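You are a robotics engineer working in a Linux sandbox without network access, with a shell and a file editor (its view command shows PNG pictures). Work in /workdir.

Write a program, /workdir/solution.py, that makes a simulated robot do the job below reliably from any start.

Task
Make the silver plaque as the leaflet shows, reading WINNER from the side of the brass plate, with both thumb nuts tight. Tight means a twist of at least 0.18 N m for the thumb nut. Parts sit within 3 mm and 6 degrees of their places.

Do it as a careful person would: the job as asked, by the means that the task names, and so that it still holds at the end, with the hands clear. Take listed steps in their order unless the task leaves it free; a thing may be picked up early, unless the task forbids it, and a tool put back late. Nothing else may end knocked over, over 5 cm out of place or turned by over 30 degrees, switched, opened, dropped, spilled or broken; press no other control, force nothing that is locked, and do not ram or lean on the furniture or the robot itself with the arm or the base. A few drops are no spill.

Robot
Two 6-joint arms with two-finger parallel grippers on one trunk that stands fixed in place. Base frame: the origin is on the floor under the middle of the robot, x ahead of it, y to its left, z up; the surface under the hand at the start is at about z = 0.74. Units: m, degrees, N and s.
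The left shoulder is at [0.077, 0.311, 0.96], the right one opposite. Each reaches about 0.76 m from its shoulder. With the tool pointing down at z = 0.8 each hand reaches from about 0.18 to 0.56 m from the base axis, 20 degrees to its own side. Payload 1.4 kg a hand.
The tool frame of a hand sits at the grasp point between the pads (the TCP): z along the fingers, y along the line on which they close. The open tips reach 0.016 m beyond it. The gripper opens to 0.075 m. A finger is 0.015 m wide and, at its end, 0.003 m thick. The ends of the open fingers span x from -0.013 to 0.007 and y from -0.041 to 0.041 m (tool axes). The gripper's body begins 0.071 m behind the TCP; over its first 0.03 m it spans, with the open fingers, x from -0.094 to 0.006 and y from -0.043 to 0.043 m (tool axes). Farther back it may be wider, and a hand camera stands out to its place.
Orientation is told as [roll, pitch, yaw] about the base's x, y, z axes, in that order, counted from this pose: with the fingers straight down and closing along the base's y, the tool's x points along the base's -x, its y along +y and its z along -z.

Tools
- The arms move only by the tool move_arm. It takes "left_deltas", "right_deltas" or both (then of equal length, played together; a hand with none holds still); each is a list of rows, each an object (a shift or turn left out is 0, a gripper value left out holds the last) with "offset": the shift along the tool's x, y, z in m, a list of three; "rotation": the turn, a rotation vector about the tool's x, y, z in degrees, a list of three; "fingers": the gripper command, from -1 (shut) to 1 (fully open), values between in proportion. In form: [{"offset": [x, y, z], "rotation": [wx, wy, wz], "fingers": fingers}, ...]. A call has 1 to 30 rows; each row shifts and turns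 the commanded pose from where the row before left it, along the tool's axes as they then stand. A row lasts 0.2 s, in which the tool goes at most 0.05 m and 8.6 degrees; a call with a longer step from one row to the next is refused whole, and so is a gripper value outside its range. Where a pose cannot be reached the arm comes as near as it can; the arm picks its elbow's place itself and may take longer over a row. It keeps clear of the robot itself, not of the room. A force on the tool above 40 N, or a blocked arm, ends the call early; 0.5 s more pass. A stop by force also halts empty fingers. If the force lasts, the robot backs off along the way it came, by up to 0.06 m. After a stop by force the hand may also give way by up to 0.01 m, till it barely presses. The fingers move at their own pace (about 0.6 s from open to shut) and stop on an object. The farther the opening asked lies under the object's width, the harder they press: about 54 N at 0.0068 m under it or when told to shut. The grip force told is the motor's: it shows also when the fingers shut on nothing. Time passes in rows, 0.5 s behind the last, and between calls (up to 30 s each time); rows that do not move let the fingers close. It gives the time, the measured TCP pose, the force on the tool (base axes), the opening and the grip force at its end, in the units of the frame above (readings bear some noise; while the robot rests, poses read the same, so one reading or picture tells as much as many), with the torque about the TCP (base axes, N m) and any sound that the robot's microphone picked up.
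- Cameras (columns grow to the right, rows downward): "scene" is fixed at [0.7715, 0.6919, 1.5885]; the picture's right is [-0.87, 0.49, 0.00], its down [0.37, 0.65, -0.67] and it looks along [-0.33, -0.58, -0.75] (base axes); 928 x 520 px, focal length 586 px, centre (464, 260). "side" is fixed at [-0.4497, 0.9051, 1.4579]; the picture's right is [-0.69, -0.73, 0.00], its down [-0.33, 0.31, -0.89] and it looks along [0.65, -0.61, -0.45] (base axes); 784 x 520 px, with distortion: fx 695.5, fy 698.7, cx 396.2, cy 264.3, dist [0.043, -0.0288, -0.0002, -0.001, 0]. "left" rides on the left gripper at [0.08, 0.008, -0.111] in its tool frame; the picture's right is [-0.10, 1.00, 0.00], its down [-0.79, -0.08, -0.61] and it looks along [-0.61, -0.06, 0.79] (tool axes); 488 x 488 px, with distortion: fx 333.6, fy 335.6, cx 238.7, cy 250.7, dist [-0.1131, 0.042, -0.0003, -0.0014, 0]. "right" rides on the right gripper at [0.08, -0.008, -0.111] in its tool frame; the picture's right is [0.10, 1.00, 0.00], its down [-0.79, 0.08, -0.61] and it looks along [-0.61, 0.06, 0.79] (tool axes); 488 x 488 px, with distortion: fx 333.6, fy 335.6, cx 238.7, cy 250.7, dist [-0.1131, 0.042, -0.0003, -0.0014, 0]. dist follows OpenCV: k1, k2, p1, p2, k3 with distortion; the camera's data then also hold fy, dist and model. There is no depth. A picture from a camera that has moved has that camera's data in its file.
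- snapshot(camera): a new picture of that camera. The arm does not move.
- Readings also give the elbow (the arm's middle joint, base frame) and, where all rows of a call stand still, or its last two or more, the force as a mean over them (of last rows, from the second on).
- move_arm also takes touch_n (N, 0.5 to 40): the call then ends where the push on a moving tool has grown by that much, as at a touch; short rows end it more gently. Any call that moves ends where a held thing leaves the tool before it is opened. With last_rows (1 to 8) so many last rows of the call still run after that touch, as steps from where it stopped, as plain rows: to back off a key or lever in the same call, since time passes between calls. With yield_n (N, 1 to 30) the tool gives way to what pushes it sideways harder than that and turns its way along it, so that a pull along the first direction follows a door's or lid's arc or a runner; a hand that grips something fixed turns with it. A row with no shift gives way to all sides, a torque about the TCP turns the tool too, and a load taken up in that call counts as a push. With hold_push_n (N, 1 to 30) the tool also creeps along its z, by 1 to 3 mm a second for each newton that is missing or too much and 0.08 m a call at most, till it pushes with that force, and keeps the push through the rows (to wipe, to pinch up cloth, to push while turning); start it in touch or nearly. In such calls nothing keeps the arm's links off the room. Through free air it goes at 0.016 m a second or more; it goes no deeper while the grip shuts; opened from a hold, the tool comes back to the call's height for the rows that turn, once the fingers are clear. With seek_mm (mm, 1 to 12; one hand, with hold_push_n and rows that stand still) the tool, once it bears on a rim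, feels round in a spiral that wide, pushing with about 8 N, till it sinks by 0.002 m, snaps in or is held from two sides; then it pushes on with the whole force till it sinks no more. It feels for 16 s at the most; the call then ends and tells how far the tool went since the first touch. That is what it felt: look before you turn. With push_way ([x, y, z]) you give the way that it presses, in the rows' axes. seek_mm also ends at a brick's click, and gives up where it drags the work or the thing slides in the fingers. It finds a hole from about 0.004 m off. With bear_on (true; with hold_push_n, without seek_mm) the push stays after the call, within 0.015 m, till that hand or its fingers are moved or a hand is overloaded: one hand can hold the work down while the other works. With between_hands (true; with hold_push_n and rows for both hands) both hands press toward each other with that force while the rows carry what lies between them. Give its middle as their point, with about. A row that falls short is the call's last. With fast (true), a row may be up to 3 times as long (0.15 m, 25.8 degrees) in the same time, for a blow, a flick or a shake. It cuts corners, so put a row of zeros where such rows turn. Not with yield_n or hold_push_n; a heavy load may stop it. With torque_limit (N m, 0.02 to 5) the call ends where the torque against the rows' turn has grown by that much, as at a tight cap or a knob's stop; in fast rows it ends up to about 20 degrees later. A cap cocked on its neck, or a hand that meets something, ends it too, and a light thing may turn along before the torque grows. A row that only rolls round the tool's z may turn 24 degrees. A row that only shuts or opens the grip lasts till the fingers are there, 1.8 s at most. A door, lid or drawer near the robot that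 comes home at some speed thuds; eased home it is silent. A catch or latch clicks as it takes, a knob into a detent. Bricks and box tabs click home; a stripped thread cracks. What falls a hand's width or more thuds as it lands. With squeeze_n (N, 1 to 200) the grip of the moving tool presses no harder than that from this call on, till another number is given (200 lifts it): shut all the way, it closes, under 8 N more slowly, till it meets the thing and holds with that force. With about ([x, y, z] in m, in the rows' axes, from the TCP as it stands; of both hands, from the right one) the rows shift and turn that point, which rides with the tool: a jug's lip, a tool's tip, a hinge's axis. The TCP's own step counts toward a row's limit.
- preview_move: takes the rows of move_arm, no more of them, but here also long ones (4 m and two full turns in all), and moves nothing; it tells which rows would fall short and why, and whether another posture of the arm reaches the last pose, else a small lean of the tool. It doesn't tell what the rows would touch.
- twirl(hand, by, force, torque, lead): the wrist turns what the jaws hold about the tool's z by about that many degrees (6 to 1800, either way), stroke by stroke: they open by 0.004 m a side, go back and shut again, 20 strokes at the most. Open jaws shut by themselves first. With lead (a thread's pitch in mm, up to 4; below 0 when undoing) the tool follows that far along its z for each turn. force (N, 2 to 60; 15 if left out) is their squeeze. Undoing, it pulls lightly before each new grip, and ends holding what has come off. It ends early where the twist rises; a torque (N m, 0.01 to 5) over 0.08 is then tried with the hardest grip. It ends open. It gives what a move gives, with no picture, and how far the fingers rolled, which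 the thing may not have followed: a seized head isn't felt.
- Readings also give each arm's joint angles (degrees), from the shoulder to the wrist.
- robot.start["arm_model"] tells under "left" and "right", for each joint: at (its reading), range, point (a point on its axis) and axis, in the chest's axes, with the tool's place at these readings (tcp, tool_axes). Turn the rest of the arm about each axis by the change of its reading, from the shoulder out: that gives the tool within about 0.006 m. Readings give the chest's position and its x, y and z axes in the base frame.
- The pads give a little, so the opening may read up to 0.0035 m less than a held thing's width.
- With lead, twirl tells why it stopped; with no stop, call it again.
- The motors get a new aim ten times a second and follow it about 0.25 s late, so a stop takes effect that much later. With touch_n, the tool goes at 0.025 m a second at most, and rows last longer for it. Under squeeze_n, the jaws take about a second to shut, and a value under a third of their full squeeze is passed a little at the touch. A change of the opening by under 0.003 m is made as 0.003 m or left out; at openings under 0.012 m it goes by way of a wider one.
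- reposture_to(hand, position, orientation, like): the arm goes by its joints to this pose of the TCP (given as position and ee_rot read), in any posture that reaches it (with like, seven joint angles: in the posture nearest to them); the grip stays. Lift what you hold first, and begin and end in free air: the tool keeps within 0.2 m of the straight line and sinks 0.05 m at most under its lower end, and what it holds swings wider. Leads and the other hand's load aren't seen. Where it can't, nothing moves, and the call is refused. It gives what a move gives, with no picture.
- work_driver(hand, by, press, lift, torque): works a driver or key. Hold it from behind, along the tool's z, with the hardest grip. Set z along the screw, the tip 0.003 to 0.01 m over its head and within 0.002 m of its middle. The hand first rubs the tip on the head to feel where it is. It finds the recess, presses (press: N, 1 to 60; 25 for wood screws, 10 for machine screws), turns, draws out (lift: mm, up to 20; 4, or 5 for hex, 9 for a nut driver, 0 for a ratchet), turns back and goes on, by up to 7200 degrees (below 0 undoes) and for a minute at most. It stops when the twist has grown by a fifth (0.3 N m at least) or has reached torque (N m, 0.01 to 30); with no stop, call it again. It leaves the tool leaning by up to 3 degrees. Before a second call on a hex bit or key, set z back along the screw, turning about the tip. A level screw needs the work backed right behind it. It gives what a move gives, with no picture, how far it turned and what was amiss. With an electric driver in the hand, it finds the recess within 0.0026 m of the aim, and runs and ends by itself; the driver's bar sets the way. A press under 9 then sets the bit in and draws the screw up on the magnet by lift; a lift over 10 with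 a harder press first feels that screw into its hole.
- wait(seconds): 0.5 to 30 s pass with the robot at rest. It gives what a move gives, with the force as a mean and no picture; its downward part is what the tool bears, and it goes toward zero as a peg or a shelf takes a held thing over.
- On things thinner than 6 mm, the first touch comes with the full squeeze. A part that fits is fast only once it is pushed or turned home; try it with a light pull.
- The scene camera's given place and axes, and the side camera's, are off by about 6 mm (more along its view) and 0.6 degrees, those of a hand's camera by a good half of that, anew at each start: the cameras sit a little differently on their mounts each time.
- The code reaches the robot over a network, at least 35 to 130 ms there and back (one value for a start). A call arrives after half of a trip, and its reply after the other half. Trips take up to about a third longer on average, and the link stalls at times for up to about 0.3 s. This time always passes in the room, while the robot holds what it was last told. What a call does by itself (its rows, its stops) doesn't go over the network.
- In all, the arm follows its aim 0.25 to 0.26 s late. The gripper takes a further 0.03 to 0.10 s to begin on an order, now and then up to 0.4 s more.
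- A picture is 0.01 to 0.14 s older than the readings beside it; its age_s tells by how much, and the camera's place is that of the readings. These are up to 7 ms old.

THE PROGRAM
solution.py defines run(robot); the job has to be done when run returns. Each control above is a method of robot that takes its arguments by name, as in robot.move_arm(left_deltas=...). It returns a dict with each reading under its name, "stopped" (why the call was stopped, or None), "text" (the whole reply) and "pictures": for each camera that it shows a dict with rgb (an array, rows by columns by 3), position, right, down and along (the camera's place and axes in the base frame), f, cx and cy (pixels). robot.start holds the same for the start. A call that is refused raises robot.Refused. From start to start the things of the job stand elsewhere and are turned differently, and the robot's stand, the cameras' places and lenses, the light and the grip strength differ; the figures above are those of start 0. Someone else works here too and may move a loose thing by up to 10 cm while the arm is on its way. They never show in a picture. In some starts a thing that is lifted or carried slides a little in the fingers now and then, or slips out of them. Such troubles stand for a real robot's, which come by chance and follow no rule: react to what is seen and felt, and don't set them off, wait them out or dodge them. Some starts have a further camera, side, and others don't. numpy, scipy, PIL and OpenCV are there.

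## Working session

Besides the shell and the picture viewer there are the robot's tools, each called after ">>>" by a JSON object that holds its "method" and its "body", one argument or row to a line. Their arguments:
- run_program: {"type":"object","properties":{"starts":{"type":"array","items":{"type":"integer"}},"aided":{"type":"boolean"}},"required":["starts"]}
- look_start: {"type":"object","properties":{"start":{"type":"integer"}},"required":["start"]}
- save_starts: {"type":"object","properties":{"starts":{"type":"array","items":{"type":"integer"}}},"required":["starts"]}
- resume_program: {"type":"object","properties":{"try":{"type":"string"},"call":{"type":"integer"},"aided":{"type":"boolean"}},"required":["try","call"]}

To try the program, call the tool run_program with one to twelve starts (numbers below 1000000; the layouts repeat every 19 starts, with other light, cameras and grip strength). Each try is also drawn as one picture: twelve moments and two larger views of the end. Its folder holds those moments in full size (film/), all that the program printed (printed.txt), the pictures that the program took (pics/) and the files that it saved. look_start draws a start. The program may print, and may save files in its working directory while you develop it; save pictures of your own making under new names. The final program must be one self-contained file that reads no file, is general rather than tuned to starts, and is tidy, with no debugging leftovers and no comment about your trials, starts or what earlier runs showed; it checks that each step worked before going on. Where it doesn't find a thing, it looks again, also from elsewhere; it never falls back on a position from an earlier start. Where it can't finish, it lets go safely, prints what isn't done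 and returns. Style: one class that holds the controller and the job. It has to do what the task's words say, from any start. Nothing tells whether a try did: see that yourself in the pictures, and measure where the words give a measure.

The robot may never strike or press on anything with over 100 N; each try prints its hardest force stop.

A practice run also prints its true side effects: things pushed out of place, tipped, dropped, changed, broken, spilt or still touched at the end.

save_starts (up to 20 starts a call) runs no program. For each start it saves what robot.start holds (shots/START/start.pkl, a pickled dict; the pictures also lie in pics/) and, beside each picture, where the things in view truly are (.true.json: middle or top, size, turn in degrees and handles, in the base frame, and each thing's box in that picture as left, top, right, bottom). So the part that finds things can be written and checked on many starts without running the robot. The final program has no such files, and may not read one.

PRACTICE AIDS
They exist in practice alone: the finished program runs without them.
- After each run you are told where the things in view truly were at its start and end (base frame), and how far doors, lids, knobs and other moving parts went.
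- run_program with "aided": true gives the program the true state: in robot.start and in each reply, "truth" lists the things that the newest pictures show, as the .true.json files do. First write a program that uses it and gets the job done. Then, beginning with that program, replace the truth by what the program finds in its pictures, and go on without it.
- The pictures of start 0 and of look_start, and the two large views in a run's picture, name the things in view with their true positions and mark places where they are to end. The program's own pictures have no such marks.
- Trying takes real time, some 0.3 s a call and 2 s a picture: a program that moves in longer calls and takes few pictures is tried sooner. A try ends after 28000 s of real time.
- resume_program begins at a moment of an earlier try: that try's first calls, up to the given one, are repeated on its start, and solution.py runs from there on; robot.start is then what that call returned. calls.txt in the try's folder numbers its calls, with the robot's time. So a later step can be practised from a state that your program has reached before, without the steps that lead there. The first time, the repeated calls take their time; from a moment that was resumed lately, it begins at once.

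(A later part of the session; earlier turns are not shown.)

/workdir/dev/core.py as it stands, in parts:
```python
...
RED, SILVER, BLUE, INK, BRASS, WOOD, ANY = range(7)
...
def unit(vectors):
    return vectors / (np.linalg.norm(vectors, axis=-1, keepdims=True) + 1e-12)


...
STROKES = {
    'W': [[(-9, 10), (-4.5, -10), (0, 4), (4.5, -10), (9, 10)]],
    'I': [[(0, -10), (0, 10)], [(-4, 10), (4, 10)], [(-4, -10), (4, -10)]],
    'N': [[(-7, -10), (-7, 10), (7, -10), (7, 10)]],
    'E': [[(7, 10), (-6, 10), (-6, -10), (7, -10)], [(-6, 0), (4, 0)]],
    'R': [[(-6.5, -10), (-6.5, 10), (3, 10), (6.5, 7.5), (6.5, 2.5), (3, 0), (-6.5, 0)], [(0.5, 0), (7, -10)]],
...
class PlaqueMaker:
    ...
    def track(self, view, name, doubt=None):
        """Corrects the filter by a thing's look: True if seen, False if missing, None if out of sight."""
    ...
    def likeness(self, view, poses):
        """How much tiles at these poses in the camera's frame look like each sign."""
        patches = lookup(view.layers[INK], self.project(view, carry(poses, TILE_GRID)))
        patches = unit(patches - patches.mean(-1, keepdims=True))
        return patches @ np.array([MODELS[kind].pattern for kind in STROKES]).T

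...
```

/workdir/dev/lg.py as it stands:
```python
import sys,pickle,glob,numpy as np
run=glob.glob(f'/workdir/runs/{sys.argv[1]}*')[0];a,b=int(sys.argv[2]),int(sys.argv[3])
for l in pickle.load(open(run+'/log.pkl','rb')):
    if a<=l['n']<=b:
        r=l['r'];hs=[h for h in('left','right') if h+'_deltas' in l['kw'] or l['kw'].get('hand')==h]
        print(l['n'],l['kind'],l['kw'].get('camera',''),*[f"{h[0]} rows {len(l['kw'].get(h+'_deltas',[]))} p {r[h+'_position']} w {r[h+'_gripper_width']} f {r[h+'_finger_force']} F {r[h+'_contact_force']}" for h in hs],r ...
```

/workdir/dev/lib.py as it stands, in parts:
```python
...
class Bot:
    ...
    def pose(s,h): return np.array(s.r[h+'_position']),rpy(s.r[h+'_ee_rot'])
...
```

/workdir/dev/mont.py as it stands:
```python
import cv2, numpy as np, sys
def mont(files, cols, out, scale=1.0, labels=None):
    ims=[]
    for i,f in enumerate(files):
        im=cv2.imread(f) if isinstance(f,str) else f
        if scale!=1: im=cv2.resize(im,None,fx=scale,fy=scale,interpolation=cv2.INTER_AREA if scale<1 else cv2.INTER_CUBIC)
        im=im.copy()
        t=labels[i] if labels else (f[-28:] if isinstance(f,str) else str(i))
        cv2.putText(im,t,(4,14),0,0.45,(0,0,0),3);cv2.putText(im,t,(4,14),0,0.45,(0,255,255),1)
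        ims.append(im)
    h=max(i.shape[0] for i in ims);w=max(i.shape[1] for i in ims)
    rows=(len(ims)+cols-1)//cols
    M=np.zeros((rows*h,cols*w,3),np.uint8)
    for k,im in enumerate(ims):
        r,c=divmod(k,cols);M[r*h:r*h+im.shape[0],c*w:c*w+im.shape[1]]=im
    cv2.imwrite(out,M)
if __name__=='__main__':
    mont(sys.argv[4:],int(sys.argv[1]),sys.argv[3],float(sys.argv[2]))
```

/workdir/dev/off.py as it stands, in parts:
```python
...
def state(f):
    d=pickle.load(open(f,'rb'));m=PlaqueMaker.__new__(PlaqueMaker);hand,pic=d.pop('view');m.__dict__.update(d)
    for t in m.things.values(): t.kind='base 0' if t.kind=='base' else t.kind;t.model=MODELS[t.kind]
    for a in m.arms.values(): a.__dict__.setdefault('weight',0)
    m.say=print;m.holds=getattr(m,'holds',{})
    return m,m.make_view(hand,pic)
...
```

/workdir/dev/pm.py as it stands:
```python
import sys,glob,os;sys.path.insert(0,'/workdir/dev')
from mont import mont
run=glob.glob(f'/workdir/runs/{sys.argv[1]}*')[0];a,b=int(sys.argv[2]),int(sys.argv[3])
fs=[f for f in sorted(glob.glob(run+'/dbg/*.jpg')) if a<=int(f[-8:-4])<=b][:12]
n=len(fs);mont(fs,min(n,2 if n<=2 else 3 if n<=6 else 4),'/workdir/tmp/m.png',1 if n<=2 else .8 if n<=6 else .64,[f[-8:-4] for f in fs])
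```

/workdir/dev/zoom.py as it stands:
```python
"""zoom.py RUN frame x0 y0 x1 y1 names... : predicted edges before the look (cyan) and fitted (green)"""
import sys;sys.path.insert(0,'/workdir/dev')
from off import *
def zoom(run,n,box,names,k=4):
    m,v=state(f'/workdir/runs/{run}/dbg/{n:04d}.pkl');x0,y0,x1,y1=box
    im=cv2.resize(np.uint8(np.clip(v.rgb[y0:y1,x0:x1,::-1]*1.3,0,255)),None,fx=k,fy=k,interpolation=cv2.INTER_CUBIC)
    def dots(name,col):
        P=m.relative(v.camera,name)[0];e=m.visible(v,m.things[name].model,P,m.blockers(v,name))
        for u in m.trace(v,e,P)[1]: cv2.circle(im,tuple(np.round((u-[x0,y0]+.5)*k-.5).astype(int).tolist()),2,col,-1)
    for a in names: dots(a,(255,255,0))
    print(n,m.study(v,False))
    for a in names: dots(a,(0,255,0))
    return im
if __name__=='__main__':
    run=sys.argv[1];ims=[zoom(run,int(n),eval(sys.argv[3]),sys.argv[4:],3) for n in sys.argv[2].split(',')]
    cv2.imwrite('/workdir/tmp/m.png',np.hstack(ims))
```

```bash
cd /workdir; python dev/lg.py 027 234 250; ls runs/027_start122/dbg/*.jpg | tr '\n' ' ' | sed 's#runs/027_start122/dbg/##g' | cut -c1-600; ls runs/027_start122/film; python dev/pm.py 027 199 259
```

```text
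234 move_arm  l rows 6 p [0.503, 0.1815, 0.8565] w 0.0464 f 0.1 F [-1.1, -0.6, -2.3] 
235 reposture_to  l rows 0 p [0.5037, 0.1806, 0.858] w 0.0464 f 0.1 F [4.6, -1.0, -1.0] 
236 move_arm  l rows 27 p [0.7253, 0.2734, 0.7789] w 0.0565 f 0.0 F [-8.8, 0.3, 1.2] 
237 snapshot left 
238 move_arm  l rows 7 p [0.7509, 0.2645, 0.7628] w 0.0565 f 0.1 F [-11.1, -0.1, 2.1] 
239 move_arm  l rows 1 p [0.7519, 0.264, 0.7631] w 0.0378 f 17.3 F [0.9, -0.7, 0.5] 
240 move_arm  l rows 7 p [0.7527, 0.266, 0.7951] w 0.0378 f 17.2 F [2.5, 0.0, -1.9] 
241 move_arm  l rows 30 p [0.4291, 0.3314, 0.7915] w 0.0378 f 17.0 F [-1.4, -1.4, 1.1] 
242 move_arm  l rows 1 p [0.4294, 0.3324, 0.7915] w 0.0378 f 17.4 F [0.1, -1.9, 1.7] 
243 snapshot left 
244 move_arm  l rows 9 p [0.4302, 0.334, 0.761] w 0.0378 f 17.3 F [0.1, 1.5, -0.1] 
245 move_arm  l rows 1 p [0.4305, 0.3333, 0.7611] w 0.0378 f 17.2 F [0.0, -0.9, -1.0] 
246 move_arm  l rows 1 p [0.4302, 0.334, 0.7611] w 0.0567 f 0.1 F [-0.5, -0.4, 0.0] 
247 move_arm  l rows 5 p [0.411, 0.352, 0.7792] w 0.0567 f 0.0 F [1.8, 0.5, -1.4] 
248 snapshot left 
249 reposture_to  l rows 0 p [0.4094, 0.3528, 0.7798] w 0.0567 f 0.0 F [2.1, 1.0, -1.6] 
250 move_arm  l rows 30 p [0.4372, 0.3016, 0.8522] w 0.0466 f 0.0 F [-3.3, 0.9, 0.2] 
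0172.jpg 0174.jpg 0176.jpg 0186.jpg 0189.jpg 0199.jpg 0204.jpg 0207.jpg 0213.jpg 0218.jpg 0221.jpg 0227.jpg 0231.jpg 0237.jpg 0243.jpg 0248.jpg 0252.jpg 0263.jpg 0267.jpg 0272.jpg 0277.jpg 0282.jpg 0287.jpg 0292.jpg 0297.jpg 0302.jpg 0307.jpg 0312.jpg 0322.jpg 0325.jpg 0333.jpg 0337.jpg 0341.jpg 0344.jpg 0346.jpg 0348.jpg 0350.jpg 0352.jpg 0354.jpg 0357.jpg 0359.jpg 0362.jpg 0365.jpg 0367.jpg 0369.jpg 0371.jpg 0373.jpg 0376.jpg 0379.jpg 0381.jpg 0384.jpg 0386.jpg 0389.jpg 0392.jpg 0394.jpg 0396.jpg 0398.jpg 0401.jpg 0403.jpg 0406.jpg 0409.jpg 0411.jpg 0413.jpg 0415.jpg 0417.jpg 0420.jpg 0423.j
00_0s.png
01_49s.png
02_88s.png
03_126s.png
04_185s.png
05_257s.png
06_357s.png
07_494s.png
08_689s.png
09_809s.png
10_948s.png
11_1093s.png
```

View /workdir/tmp/m.png

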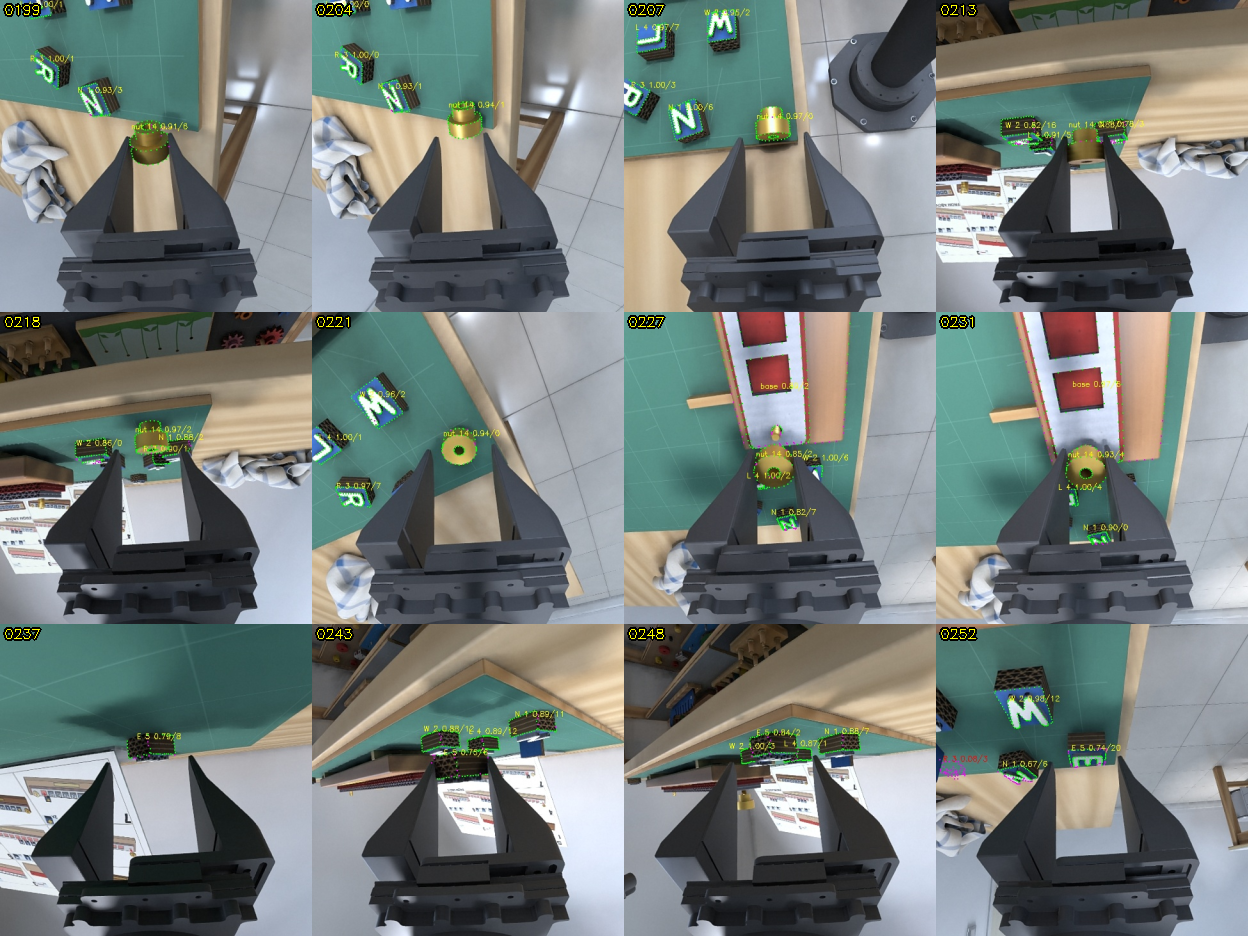

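```bash
cd /workdir; grep -l "held thing left" runs/*/say.txt; grep -c "unseen in hand" runs/02[1-7]*/say.txt; python dev/pm.py 027 252 337
```

```text
runs/020_start5/say.txt
runs/023_start102/say.txt
runs/026_start122/say.txt
runs/027_start122/say.txt
runs/021_start21/say.txt:0
runs/021_start26/say.txt:0
runs/023_start102/say.txt:0
runs/023_start103/say.txt:1
runs/023_start104/say.txt:3
runs/023_start105/say.txt:2
runs/023_start106/say.txt:0
runs/023_start107/say.txt:0
runs/024_start14/say.txt:0
runs/024_start8/say.txt:0
runs/025_start6/say.txt:0
runs/026_start112/say.txt:0
runs/026_start122/say.txt:0
runs/027_start122/say.txt:10
```

View /workdir/tmp/m.png

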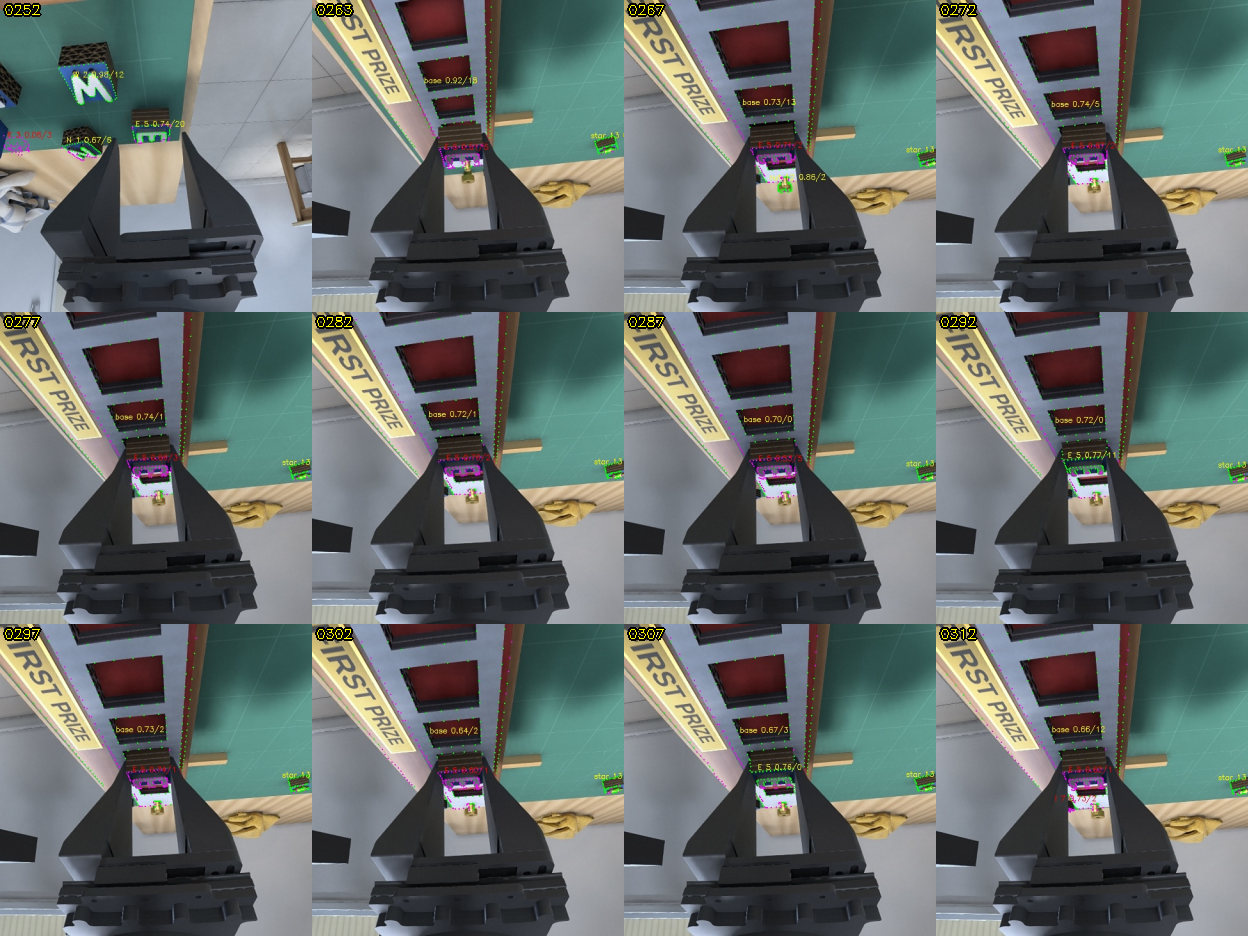

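```bash
cd /workdir; cat > tmp/t49.py <<'E'
import sys;sys.path.insert(0,'/workdir/dev')
from off import *
run=glob.glob(f'/workdir/runs/{sys.argv[1]}*')[0];name=sys.argv[3]
for n in sys.argv[2].split(','):
    m,v=state(f'{run}/dbg/{int(n):04d}.pkl')
    m.track(v,'base');b=m.last
    ok=m.track(v,name);r=m.last
    if r is None: print(n,None);continue
    c=r.edges[:,13]
    print(n,ok,'share %.2f count %d strain %.0f'%(r.share,r.count,r.strain),'ANY',(c==ANY).sum(),len(c),'cos %.2f'%(-unit(r.pose[:3,3])@r.pose[:3,2]),dict(zip(STROKES,m.likeness(v,r.pose).round(2).tolist())),'base %.2f %.0f'%(b.share,b.strain))
E
timeout 200 python tmp/t49.py 027 252,263,267,272,277,282,287,292,297,307 "E 5"; timeout 200 python tmp/t49.py 027 527,531 "star 13";  timeout 100 python dev/zoom.py 027_start122 263,272 "(160,150,320,320)" "E 5"
```

```text
527 True share 0.74 count 39 strain 9 ANY 0 53 cos 0.49 {'W': 0.11999999731779099, 'I': -0.17000000178813934, 'N': 0.20999999344348907, 'E': -0.019999999552965164, 'R': 0.14000000059604645, 'T': -0.09000000357627869, 'L': 0.11999999731779099, 'star': 0.15000000596046448} base 0.73 3
531 False share 0.35 count 8 strain 1 ANY 0 23 cos 0.49 {'W': -0.07999999821186066, 'I': -0.2800000011920929, 'N': -0.05000000074505806, 'E': -0.3199999928474426, 'R': -0.12999999523162842, 'T': -0.05999999865889549, 'L': -0.23999999463558197, 'star': -0.12999999523162842} base 0.57 10
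263 {'base': True, 'N 1': None, 'W 2': None, 'R 3': None, 'L 4': None, 'E 5': False, 'I 7': None, 'T 8': None, 'N 10': None, 'star 13': True, 'nut 14': None}
272 {'base': True, 'N 1': None, 'W 2': None, 'R 3': None, 'L 4': None, 'E 5': False, 'I 7': None, 'T 8': None, 'star 9': None, 'N 10': None, 'star 13': True, 'nut 14': None}Traceback (most recent call last):
  File "/workdir/tmp/t49.py", line 10, in <module>
    print(n,ok,'share %.2f count %d strain %.0f'%(r.share,r.count,r.strain),'ANY',(c==ANY).sum(),len(c),'cos %.2f'%(-unit(r.pose[:3,3])@r.pose[:3,2]),dict(zip(STROKES,m.likeness(v,r.pose).round(2).tolist())),'base %.2f %.0f'%(b.share,b.strain))
                                                                                                                                                                                                                                  ^^^^^^^
AttributeError: 'NoneType' object has no attribute 'share'
```

View /workdir/tmp/m.png

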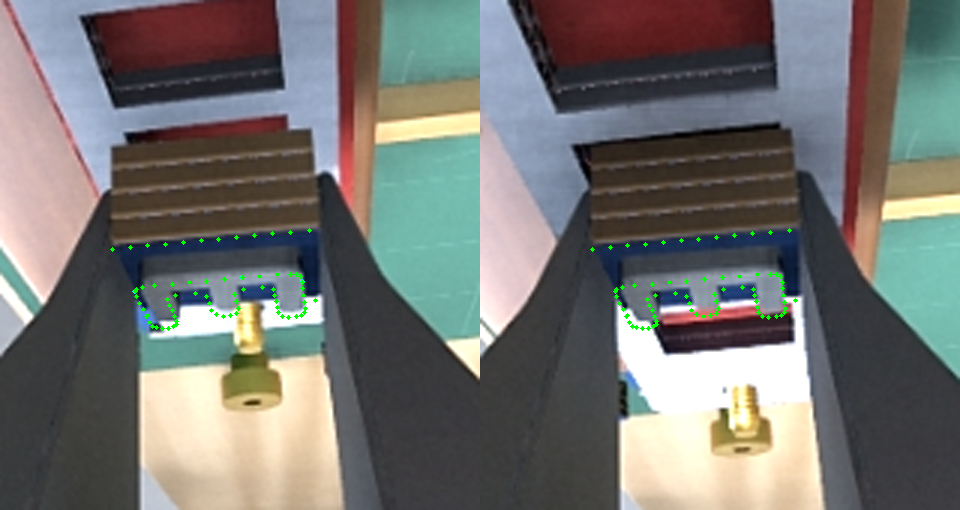

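```bash
cd /workdir; timeout 100 python dev/zoom.py 027_start122 272,337 "(60,0,340,300)" "base"; python dev/lg.py 027 263 272;  python dev/lg.py 027 333 337; grep -A3 "^\[26[3-9]\|^\[27[0-2]" runs/027_start122/say.txt | grep land | head -5
```

```text
272 {'base': True, 'N 1': None, 'W 2': None, 'R 3': None, 'L 4': None, 'E 5': False, 'I 7': None, 'T 8': None, 'star 9': None, 'N 10': None, 'star 13': True, 'nut 14': None}
337 {'base': True, 'N 1': None, 'W 2': None, 'R 3': None, 'L 4': None, 'I 7': False, 'T 8': None, 'star 9': None, 'N 10': None, 'star 13': True, 'nut 14': None, 'E 15': True}
263 snapshot left 
264 move_arm  l rows 8 p [0.5032, -0.0337, 0.8251] w 0.029 f 16.5 F [7.6, -3.6, 0.2] 
265 move_arm  l rows 4 p [0.502, -0.0329, 0.8168] w 0.029 f 16.6 F [-2.8, 0.7, 1.6] 
266 move_arm  l rows 14 p [0.5013, -0.0352, 0.818] w 0.029 f 16.4 F [-1.1, 1.6, 5.8] 
267 snapshot left 
268 move_arm  l rows 3 p [0.5039, -0.0347, 0.8273] w 0.029 f 16.5 F [-1.9, 1.5, -1.7] 
269 move_arm  l rows 7 p [0.5074, -0.0317, 0.8231] w 0.029 f 16.8 F [7.5, -3.8, -1.4] 
270 move_arm  l rows 4 p [0.5077, -0.0358, 0.817] w 0.029 f 16.3 F [1.0, 0.3, 3.8] 
271 move_arm  l rows 14 p [0.503, -0.032, 0.8175] w 0.029 f 16.6 F [-8.2, 6.6, 4.7] 
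272 snapshot left 
333 snapshot left 
334 move_arm  l rows 7 p [0.4989, -0.0242, 0.8285] w 0.0288 f 17.9 F [5.1, -3.4, -0.4] 
335 move_arm  l rows 3 p [0.4949, -0.0251, 0.8224] w 0.0288 f 17.4 F [-3.9, 1.8, 3.2] 
336 move_arm  l rows 14 p [0.4983, -0.0287, 0.8162] w 0.0288 f 17.4 F [-6.3, 3.5, 1.4] 
337 snapshot left 
[265 t=423 r=176]    land l 11 miss [-2.3  0.4  1.8] trim [0. 0.]
[270 t=432 r=193]    land l 11 miss [ 3.9 -1.2  3.1] trim [ 1.6 -0.3]
[275 t=440 r=214]    land l 11 miss [-0.7  1.8  3.2] trim [-1.2  0.6]
```

View /workdir/tmp/m.png

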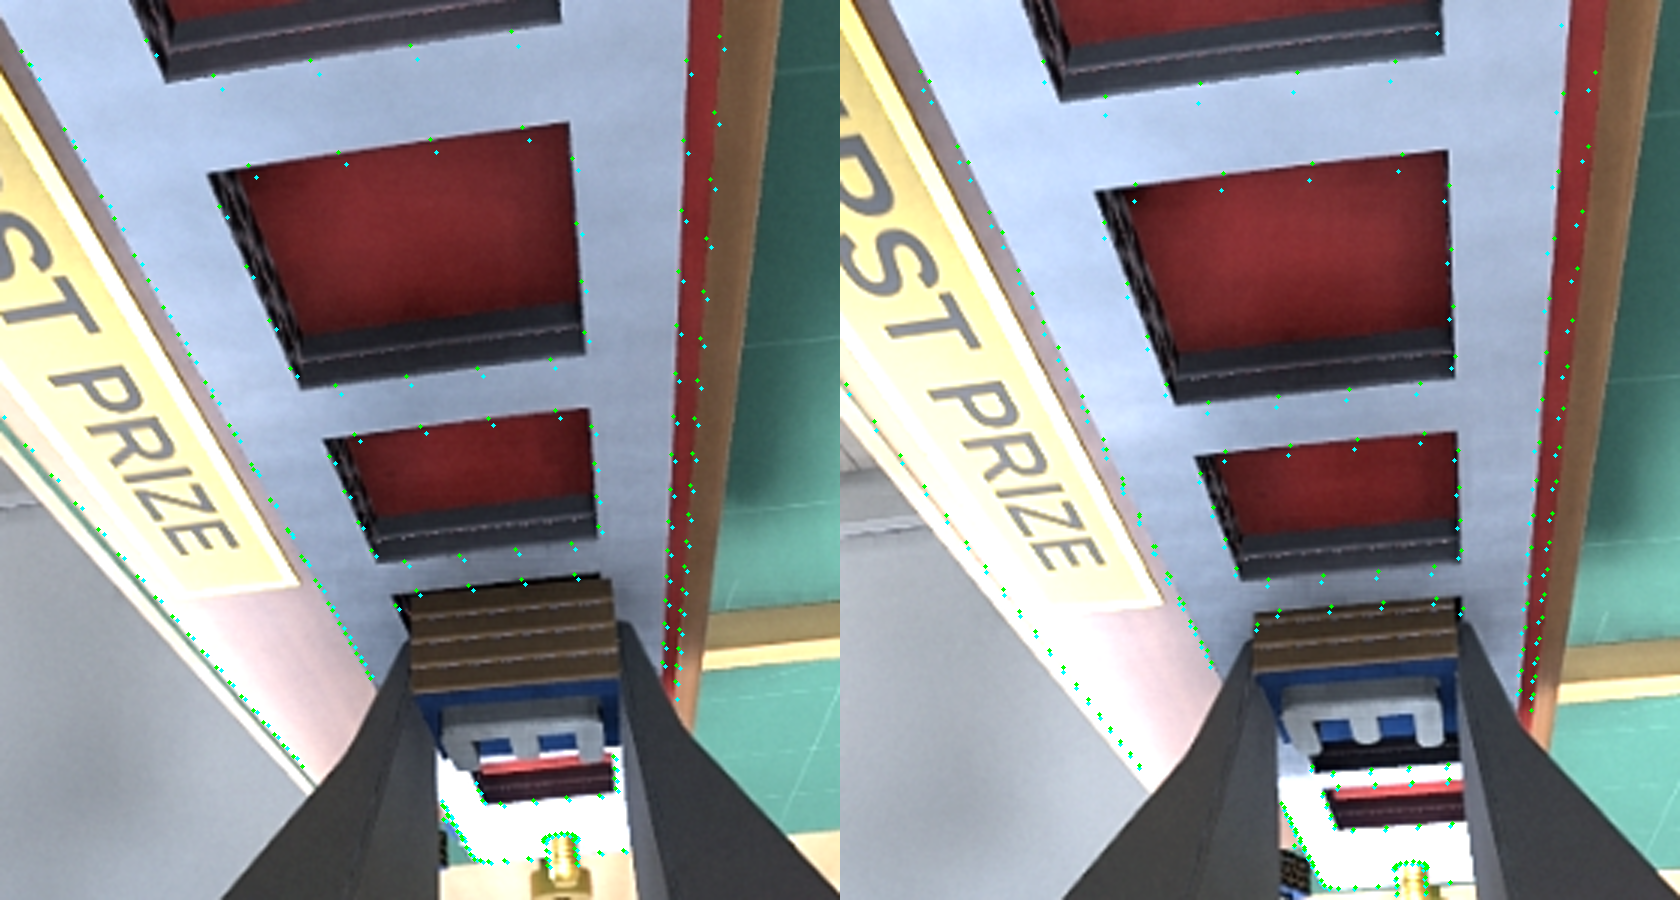

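```bash
cd /workdir; timeout 100 python dev/zoom.py 027_start122 567,583,587,606 "(170,110,310,280)" "star 9"; python dev/lg.py 027 580 587
```

```text
567 {'base': True, 'I 7': None, 'T 8': None, 'star 9': True, 'N 10': None, 'nut 12': None, 'star 13': None, 'nut 14': None, 'E 15': True}
583 {'base': True, 'I 7': None, 'T 8': None, 'star 9': True, 'N 10': None, 'nut 12': None, 'star 13': None, 'nut 14': None, 'E 15': True}
587 {'base': True, 'I 7': None, 'T 8': None, 'star 9': True, 'N 10': None, 'nut 12': None, 'star 13': None, 'nut 14': None, 'E 15': True}
606 {'base': True, 'I 7': None, 'T 8': None, 'star 9': True, 'N 10': None, 'nut 12': None, 'star 13': None, 'nut 14': None, 'E 15': True}
580 move_arm  r rows 8 p [0.5009, -0.1147, 0.8325] w 0.029 f 15.6 F [5.5, 3.4, -0.7] 
581 move_arm  r rows 4 p [0.4982, -0.1121, 0.8215] w 0.029 f 15.9 F [0.5, 0.0, 3.7] 
582 move_arm  r rows 14 p [0.4972, -0.111, 0.8136] w 0.029 f 16.0 F [-5.8, -2.5, 1.1] 
583 snapshot right 
584 move_arm  r rows 1 p [0.4982, -0.1114, 0.8143] w 0.029 f 15.7 F [2.9, 1.7, 1.9] 
585 move_arm  r rows 1 p [0.4987, -0.1113, 0.8143] w 0.0468 f 0.1 F [3.1, 1.5, 1.1] 
586 move_arm  r rows 6 p [0.4987, -0.1135, 0.8451] w 0.0468 f 0.1 F [0.3, 0.3, -1.1] 
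587 snapshot right 
```

View /workdir/tmp/m.png

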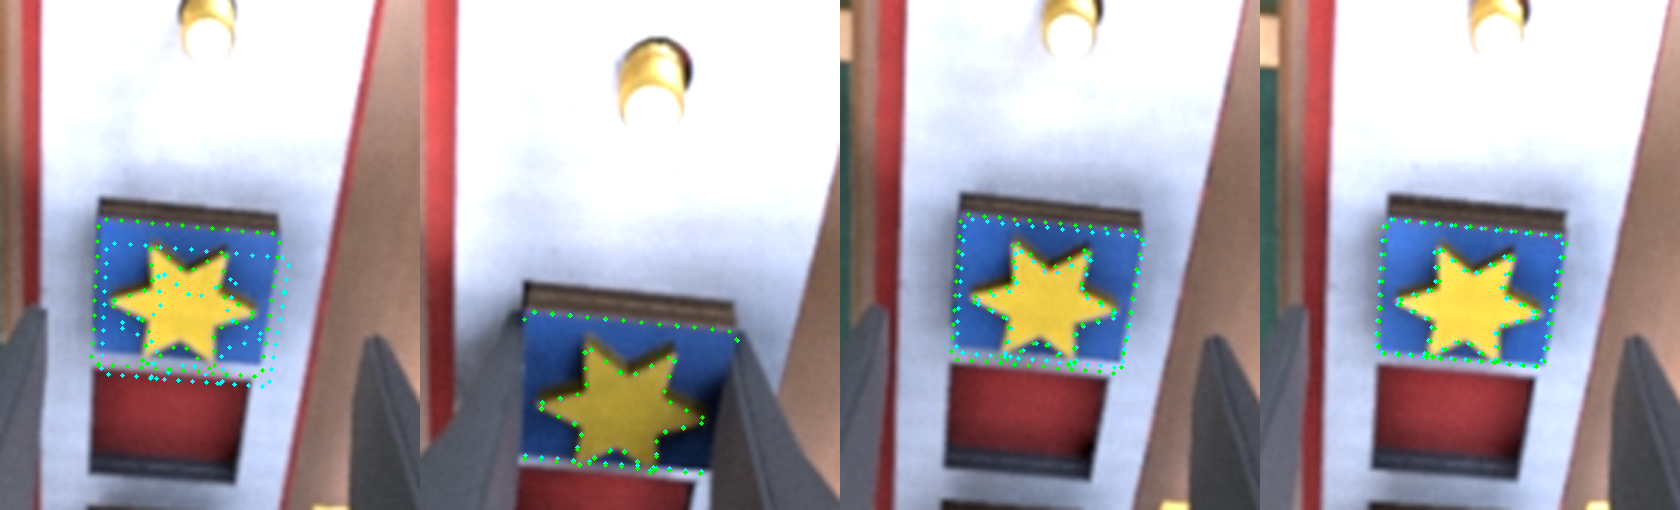

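```bash
cd /workdir; ls shots/17 shots/17/pics; python - <<'E'
import json,glob,cv2,numpy as np
ims=[]
for f in sorted(glob.glob('/workdir/shots/17/pics/*.true.json')):
    d=json.load(open(f));d=d if isinstance(d,list) else d.get('things',d)
    for t in d:
        if ' N' in t['name'] or t['name'].startswith('N'): print(f[-22:],t)
E
cat tmp/t43.py; cat tmp/t35.py; cat dev/world.py
```

```text
shots/17:
pics
start.pkl

shots/17/pics:
000_left.json
000_left.png
000_left.true.json
000_right.json
000_right.png
000_right.true.json
000_scene.json
000_scene.png
000_scene.true.json
000_side.json
000_side.png
000_side.true.json
import sys;sys.path.insert(0,'dev')
from world import *
import re
def one(run):
    s=int(run.split('start')[1])%19;W=world(s);tot=0;bad=[];seen=set()
    for f in sorted(glob.glob(run+'/dbg/*.pkl')):
        n=int(f[-8:-4])
        if not 18<n<33: continue
        m,v=state(f)
        for x in m.loose(): m.forget(x)
        m.study(v)
        for x in m.loose():
            k=m.things[x].kind;d=[(np.linalg.norm(W.middle(y)-m.middle(x)),y) for y in W.loose(k)]
            if d and min(d)[0]<.05 and abs(tilt_of(W.where(min(d)[1]))-tilt_of(m.where(x)))<15: tot+=1;seen.add(min(d)[1])
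            else: bad.append((n,x,(m.middle(x)/MM).round().tolist(),round(tilt_of(m.where(x)))))
    return run[5:],tot,'missed',sorted(set(W.loose())-seen),'bad',bad
if __name__=='__main__':
    from multiprocessing import Pool
    runs=[r for r in sorted(glob.glob('runs/02[1-5]_*')) if glob.glob(r+'/dbg/*.pkl')]
    with Pool(2) as p:
        for r in p.map(one,runs): print(*r)
import sys;sys.path.insert(0,'dev')
from world import *
def shake(m,seed):
    r=np.random.default_rng(seed)
    for h in HANDS:
        e=m.errors[m.arms[h].slots].reshape(5,6);e[0]=r.normal(size=6)*1.5*DEG;e[3]=r.normal(size=6)*spread(6,.5);m.arms[h].tool=None
def chain(m,name,goals):
    out=[]
    for _ in range(6):
        m.square_up(name)
        move=m.plan(name,m.where('base')@goals)
        if move is None or move.cost>REGRASP+2:
            spots=m.free_spots(name);move=m.plan(name,m.where('base')@goals,m.where('bench')@spots)
        if move is None: return out+[None]
        out.append(round(float(move.cost)))
        if move.final:
            m.attach(name,'base',spread(.3,.3),goals[move.place]);return out
        m.attach(name,None,spread(1,1),m.where('bench')@spots[move.place-len(goals)])
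    return out+[None]
def job(s,seed):
    m=world(s);m.say=lambda *a:0
    if seed: shake(m,seed*100+s)
    for n in STRIPS: m.forget(n)
    b=m.things['base'];b.kind='base 2';b.model=MODELS['base 2'];b.local=shift(0,NEAR,34)
    res=[]
    for kind,x in [('nut',-STUD),('nut',STUD)]+[(k,(w-3.5)*PITCH) for w,k in TILES.items()]:
        name=m.find(kind,(m.where('base')@shift(x))[:3,3])
        goals=np.array([shift(x,0,16)@turn('z',y) for y in range(0,360,30)]) if kind=='nut' else np.array([shift(x,0,8)@turn('z',y) for y in ((0,180) if kind in('I','N','star') else (0,))])
        t=time.time();c=chain(m,name,goals)
        if None in c: m.forget(name)
        if None in c or len(c)>2 or c[0]>12: res.append(f'{kind}{c}{time.time()-t:.0f}s')
    return res
if __name__=='__main__':
    from multiprocessing import Pool
    cases=[(s,seed) for s in (eval(sys.argv[1])) for seed in eval(sys.argv[2])]
    with Pool(2) as p:
        for c,r in zip(cases,p.starmap(job,cases)):
            if r: print(c,*r,flush=True)
from off import *
L=pickle.load(open('/workdir/tmp/layouts.pkl','rb'))
def world(s):
    R=SimpleNamespace(start=pickle.load(open(f'/workdir/shots/{s}/start.pkl','rb')))
    m=PlaqueMaker(R);bench(m,*L[s][0])
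    for k,t in enumerate(L[s][1]):
        n=t['name']
        kind='nut' if 'nut' in n else 'star' if 'star' in n else n.split()[1].upper() if 'letter' in n else None
        if not kind: continue
        T=turn('z',t.get('yaw') or 0)@turn('y',t.get('tilt') or 0)
        if kind!='nut' and 0<(t.get('tilt') or 0)<45: T=turn('x',np.sign(t['centre'][1])*-t['tilt'])@turn('z',t['yaw'])
        T[:3,3]=np.array(t['centre'])-T[:3,:3]@[0,0,.011 if kind=='nut' else .010]
        m.add(f'{kind} {k}',kind,None,T,spread(1,1))
    return m
```

```bash
cd /workdir; head -8 runs/026_start112/say.txt | cut -c1-200; python dev/pm.py 026_start112 18 45
```

```text
[17 t=33 r=30] CHECKPOINT finding the work
[39 t=71 r=66] ['W 1', 'L 2', 'E 3', 'R 4', 'nut 5', 'I 6', 'T 7', 'star 8', 'star 9', 'nut 10', 'N 11']
[39 t=71 r=66] CHECKPOINT finding the small parts
[58 t=95 r=93] moved backing [ 1.3  0.  -0.4  0.4 -0.  -0.2]
[58 t=95 r=93] CHECKPOINT moving the backing aside
[79 t=122 r=125] moved base [-0.7  0.3  0.4 -0.2  0.   0.6]
[79 t=122 r=125] CHECKPOINT lifting the base onto the rest
[95 t=145 r=151] holes [-1.4 -0.1 38.8 -1.4 -0.7 38.7]
```

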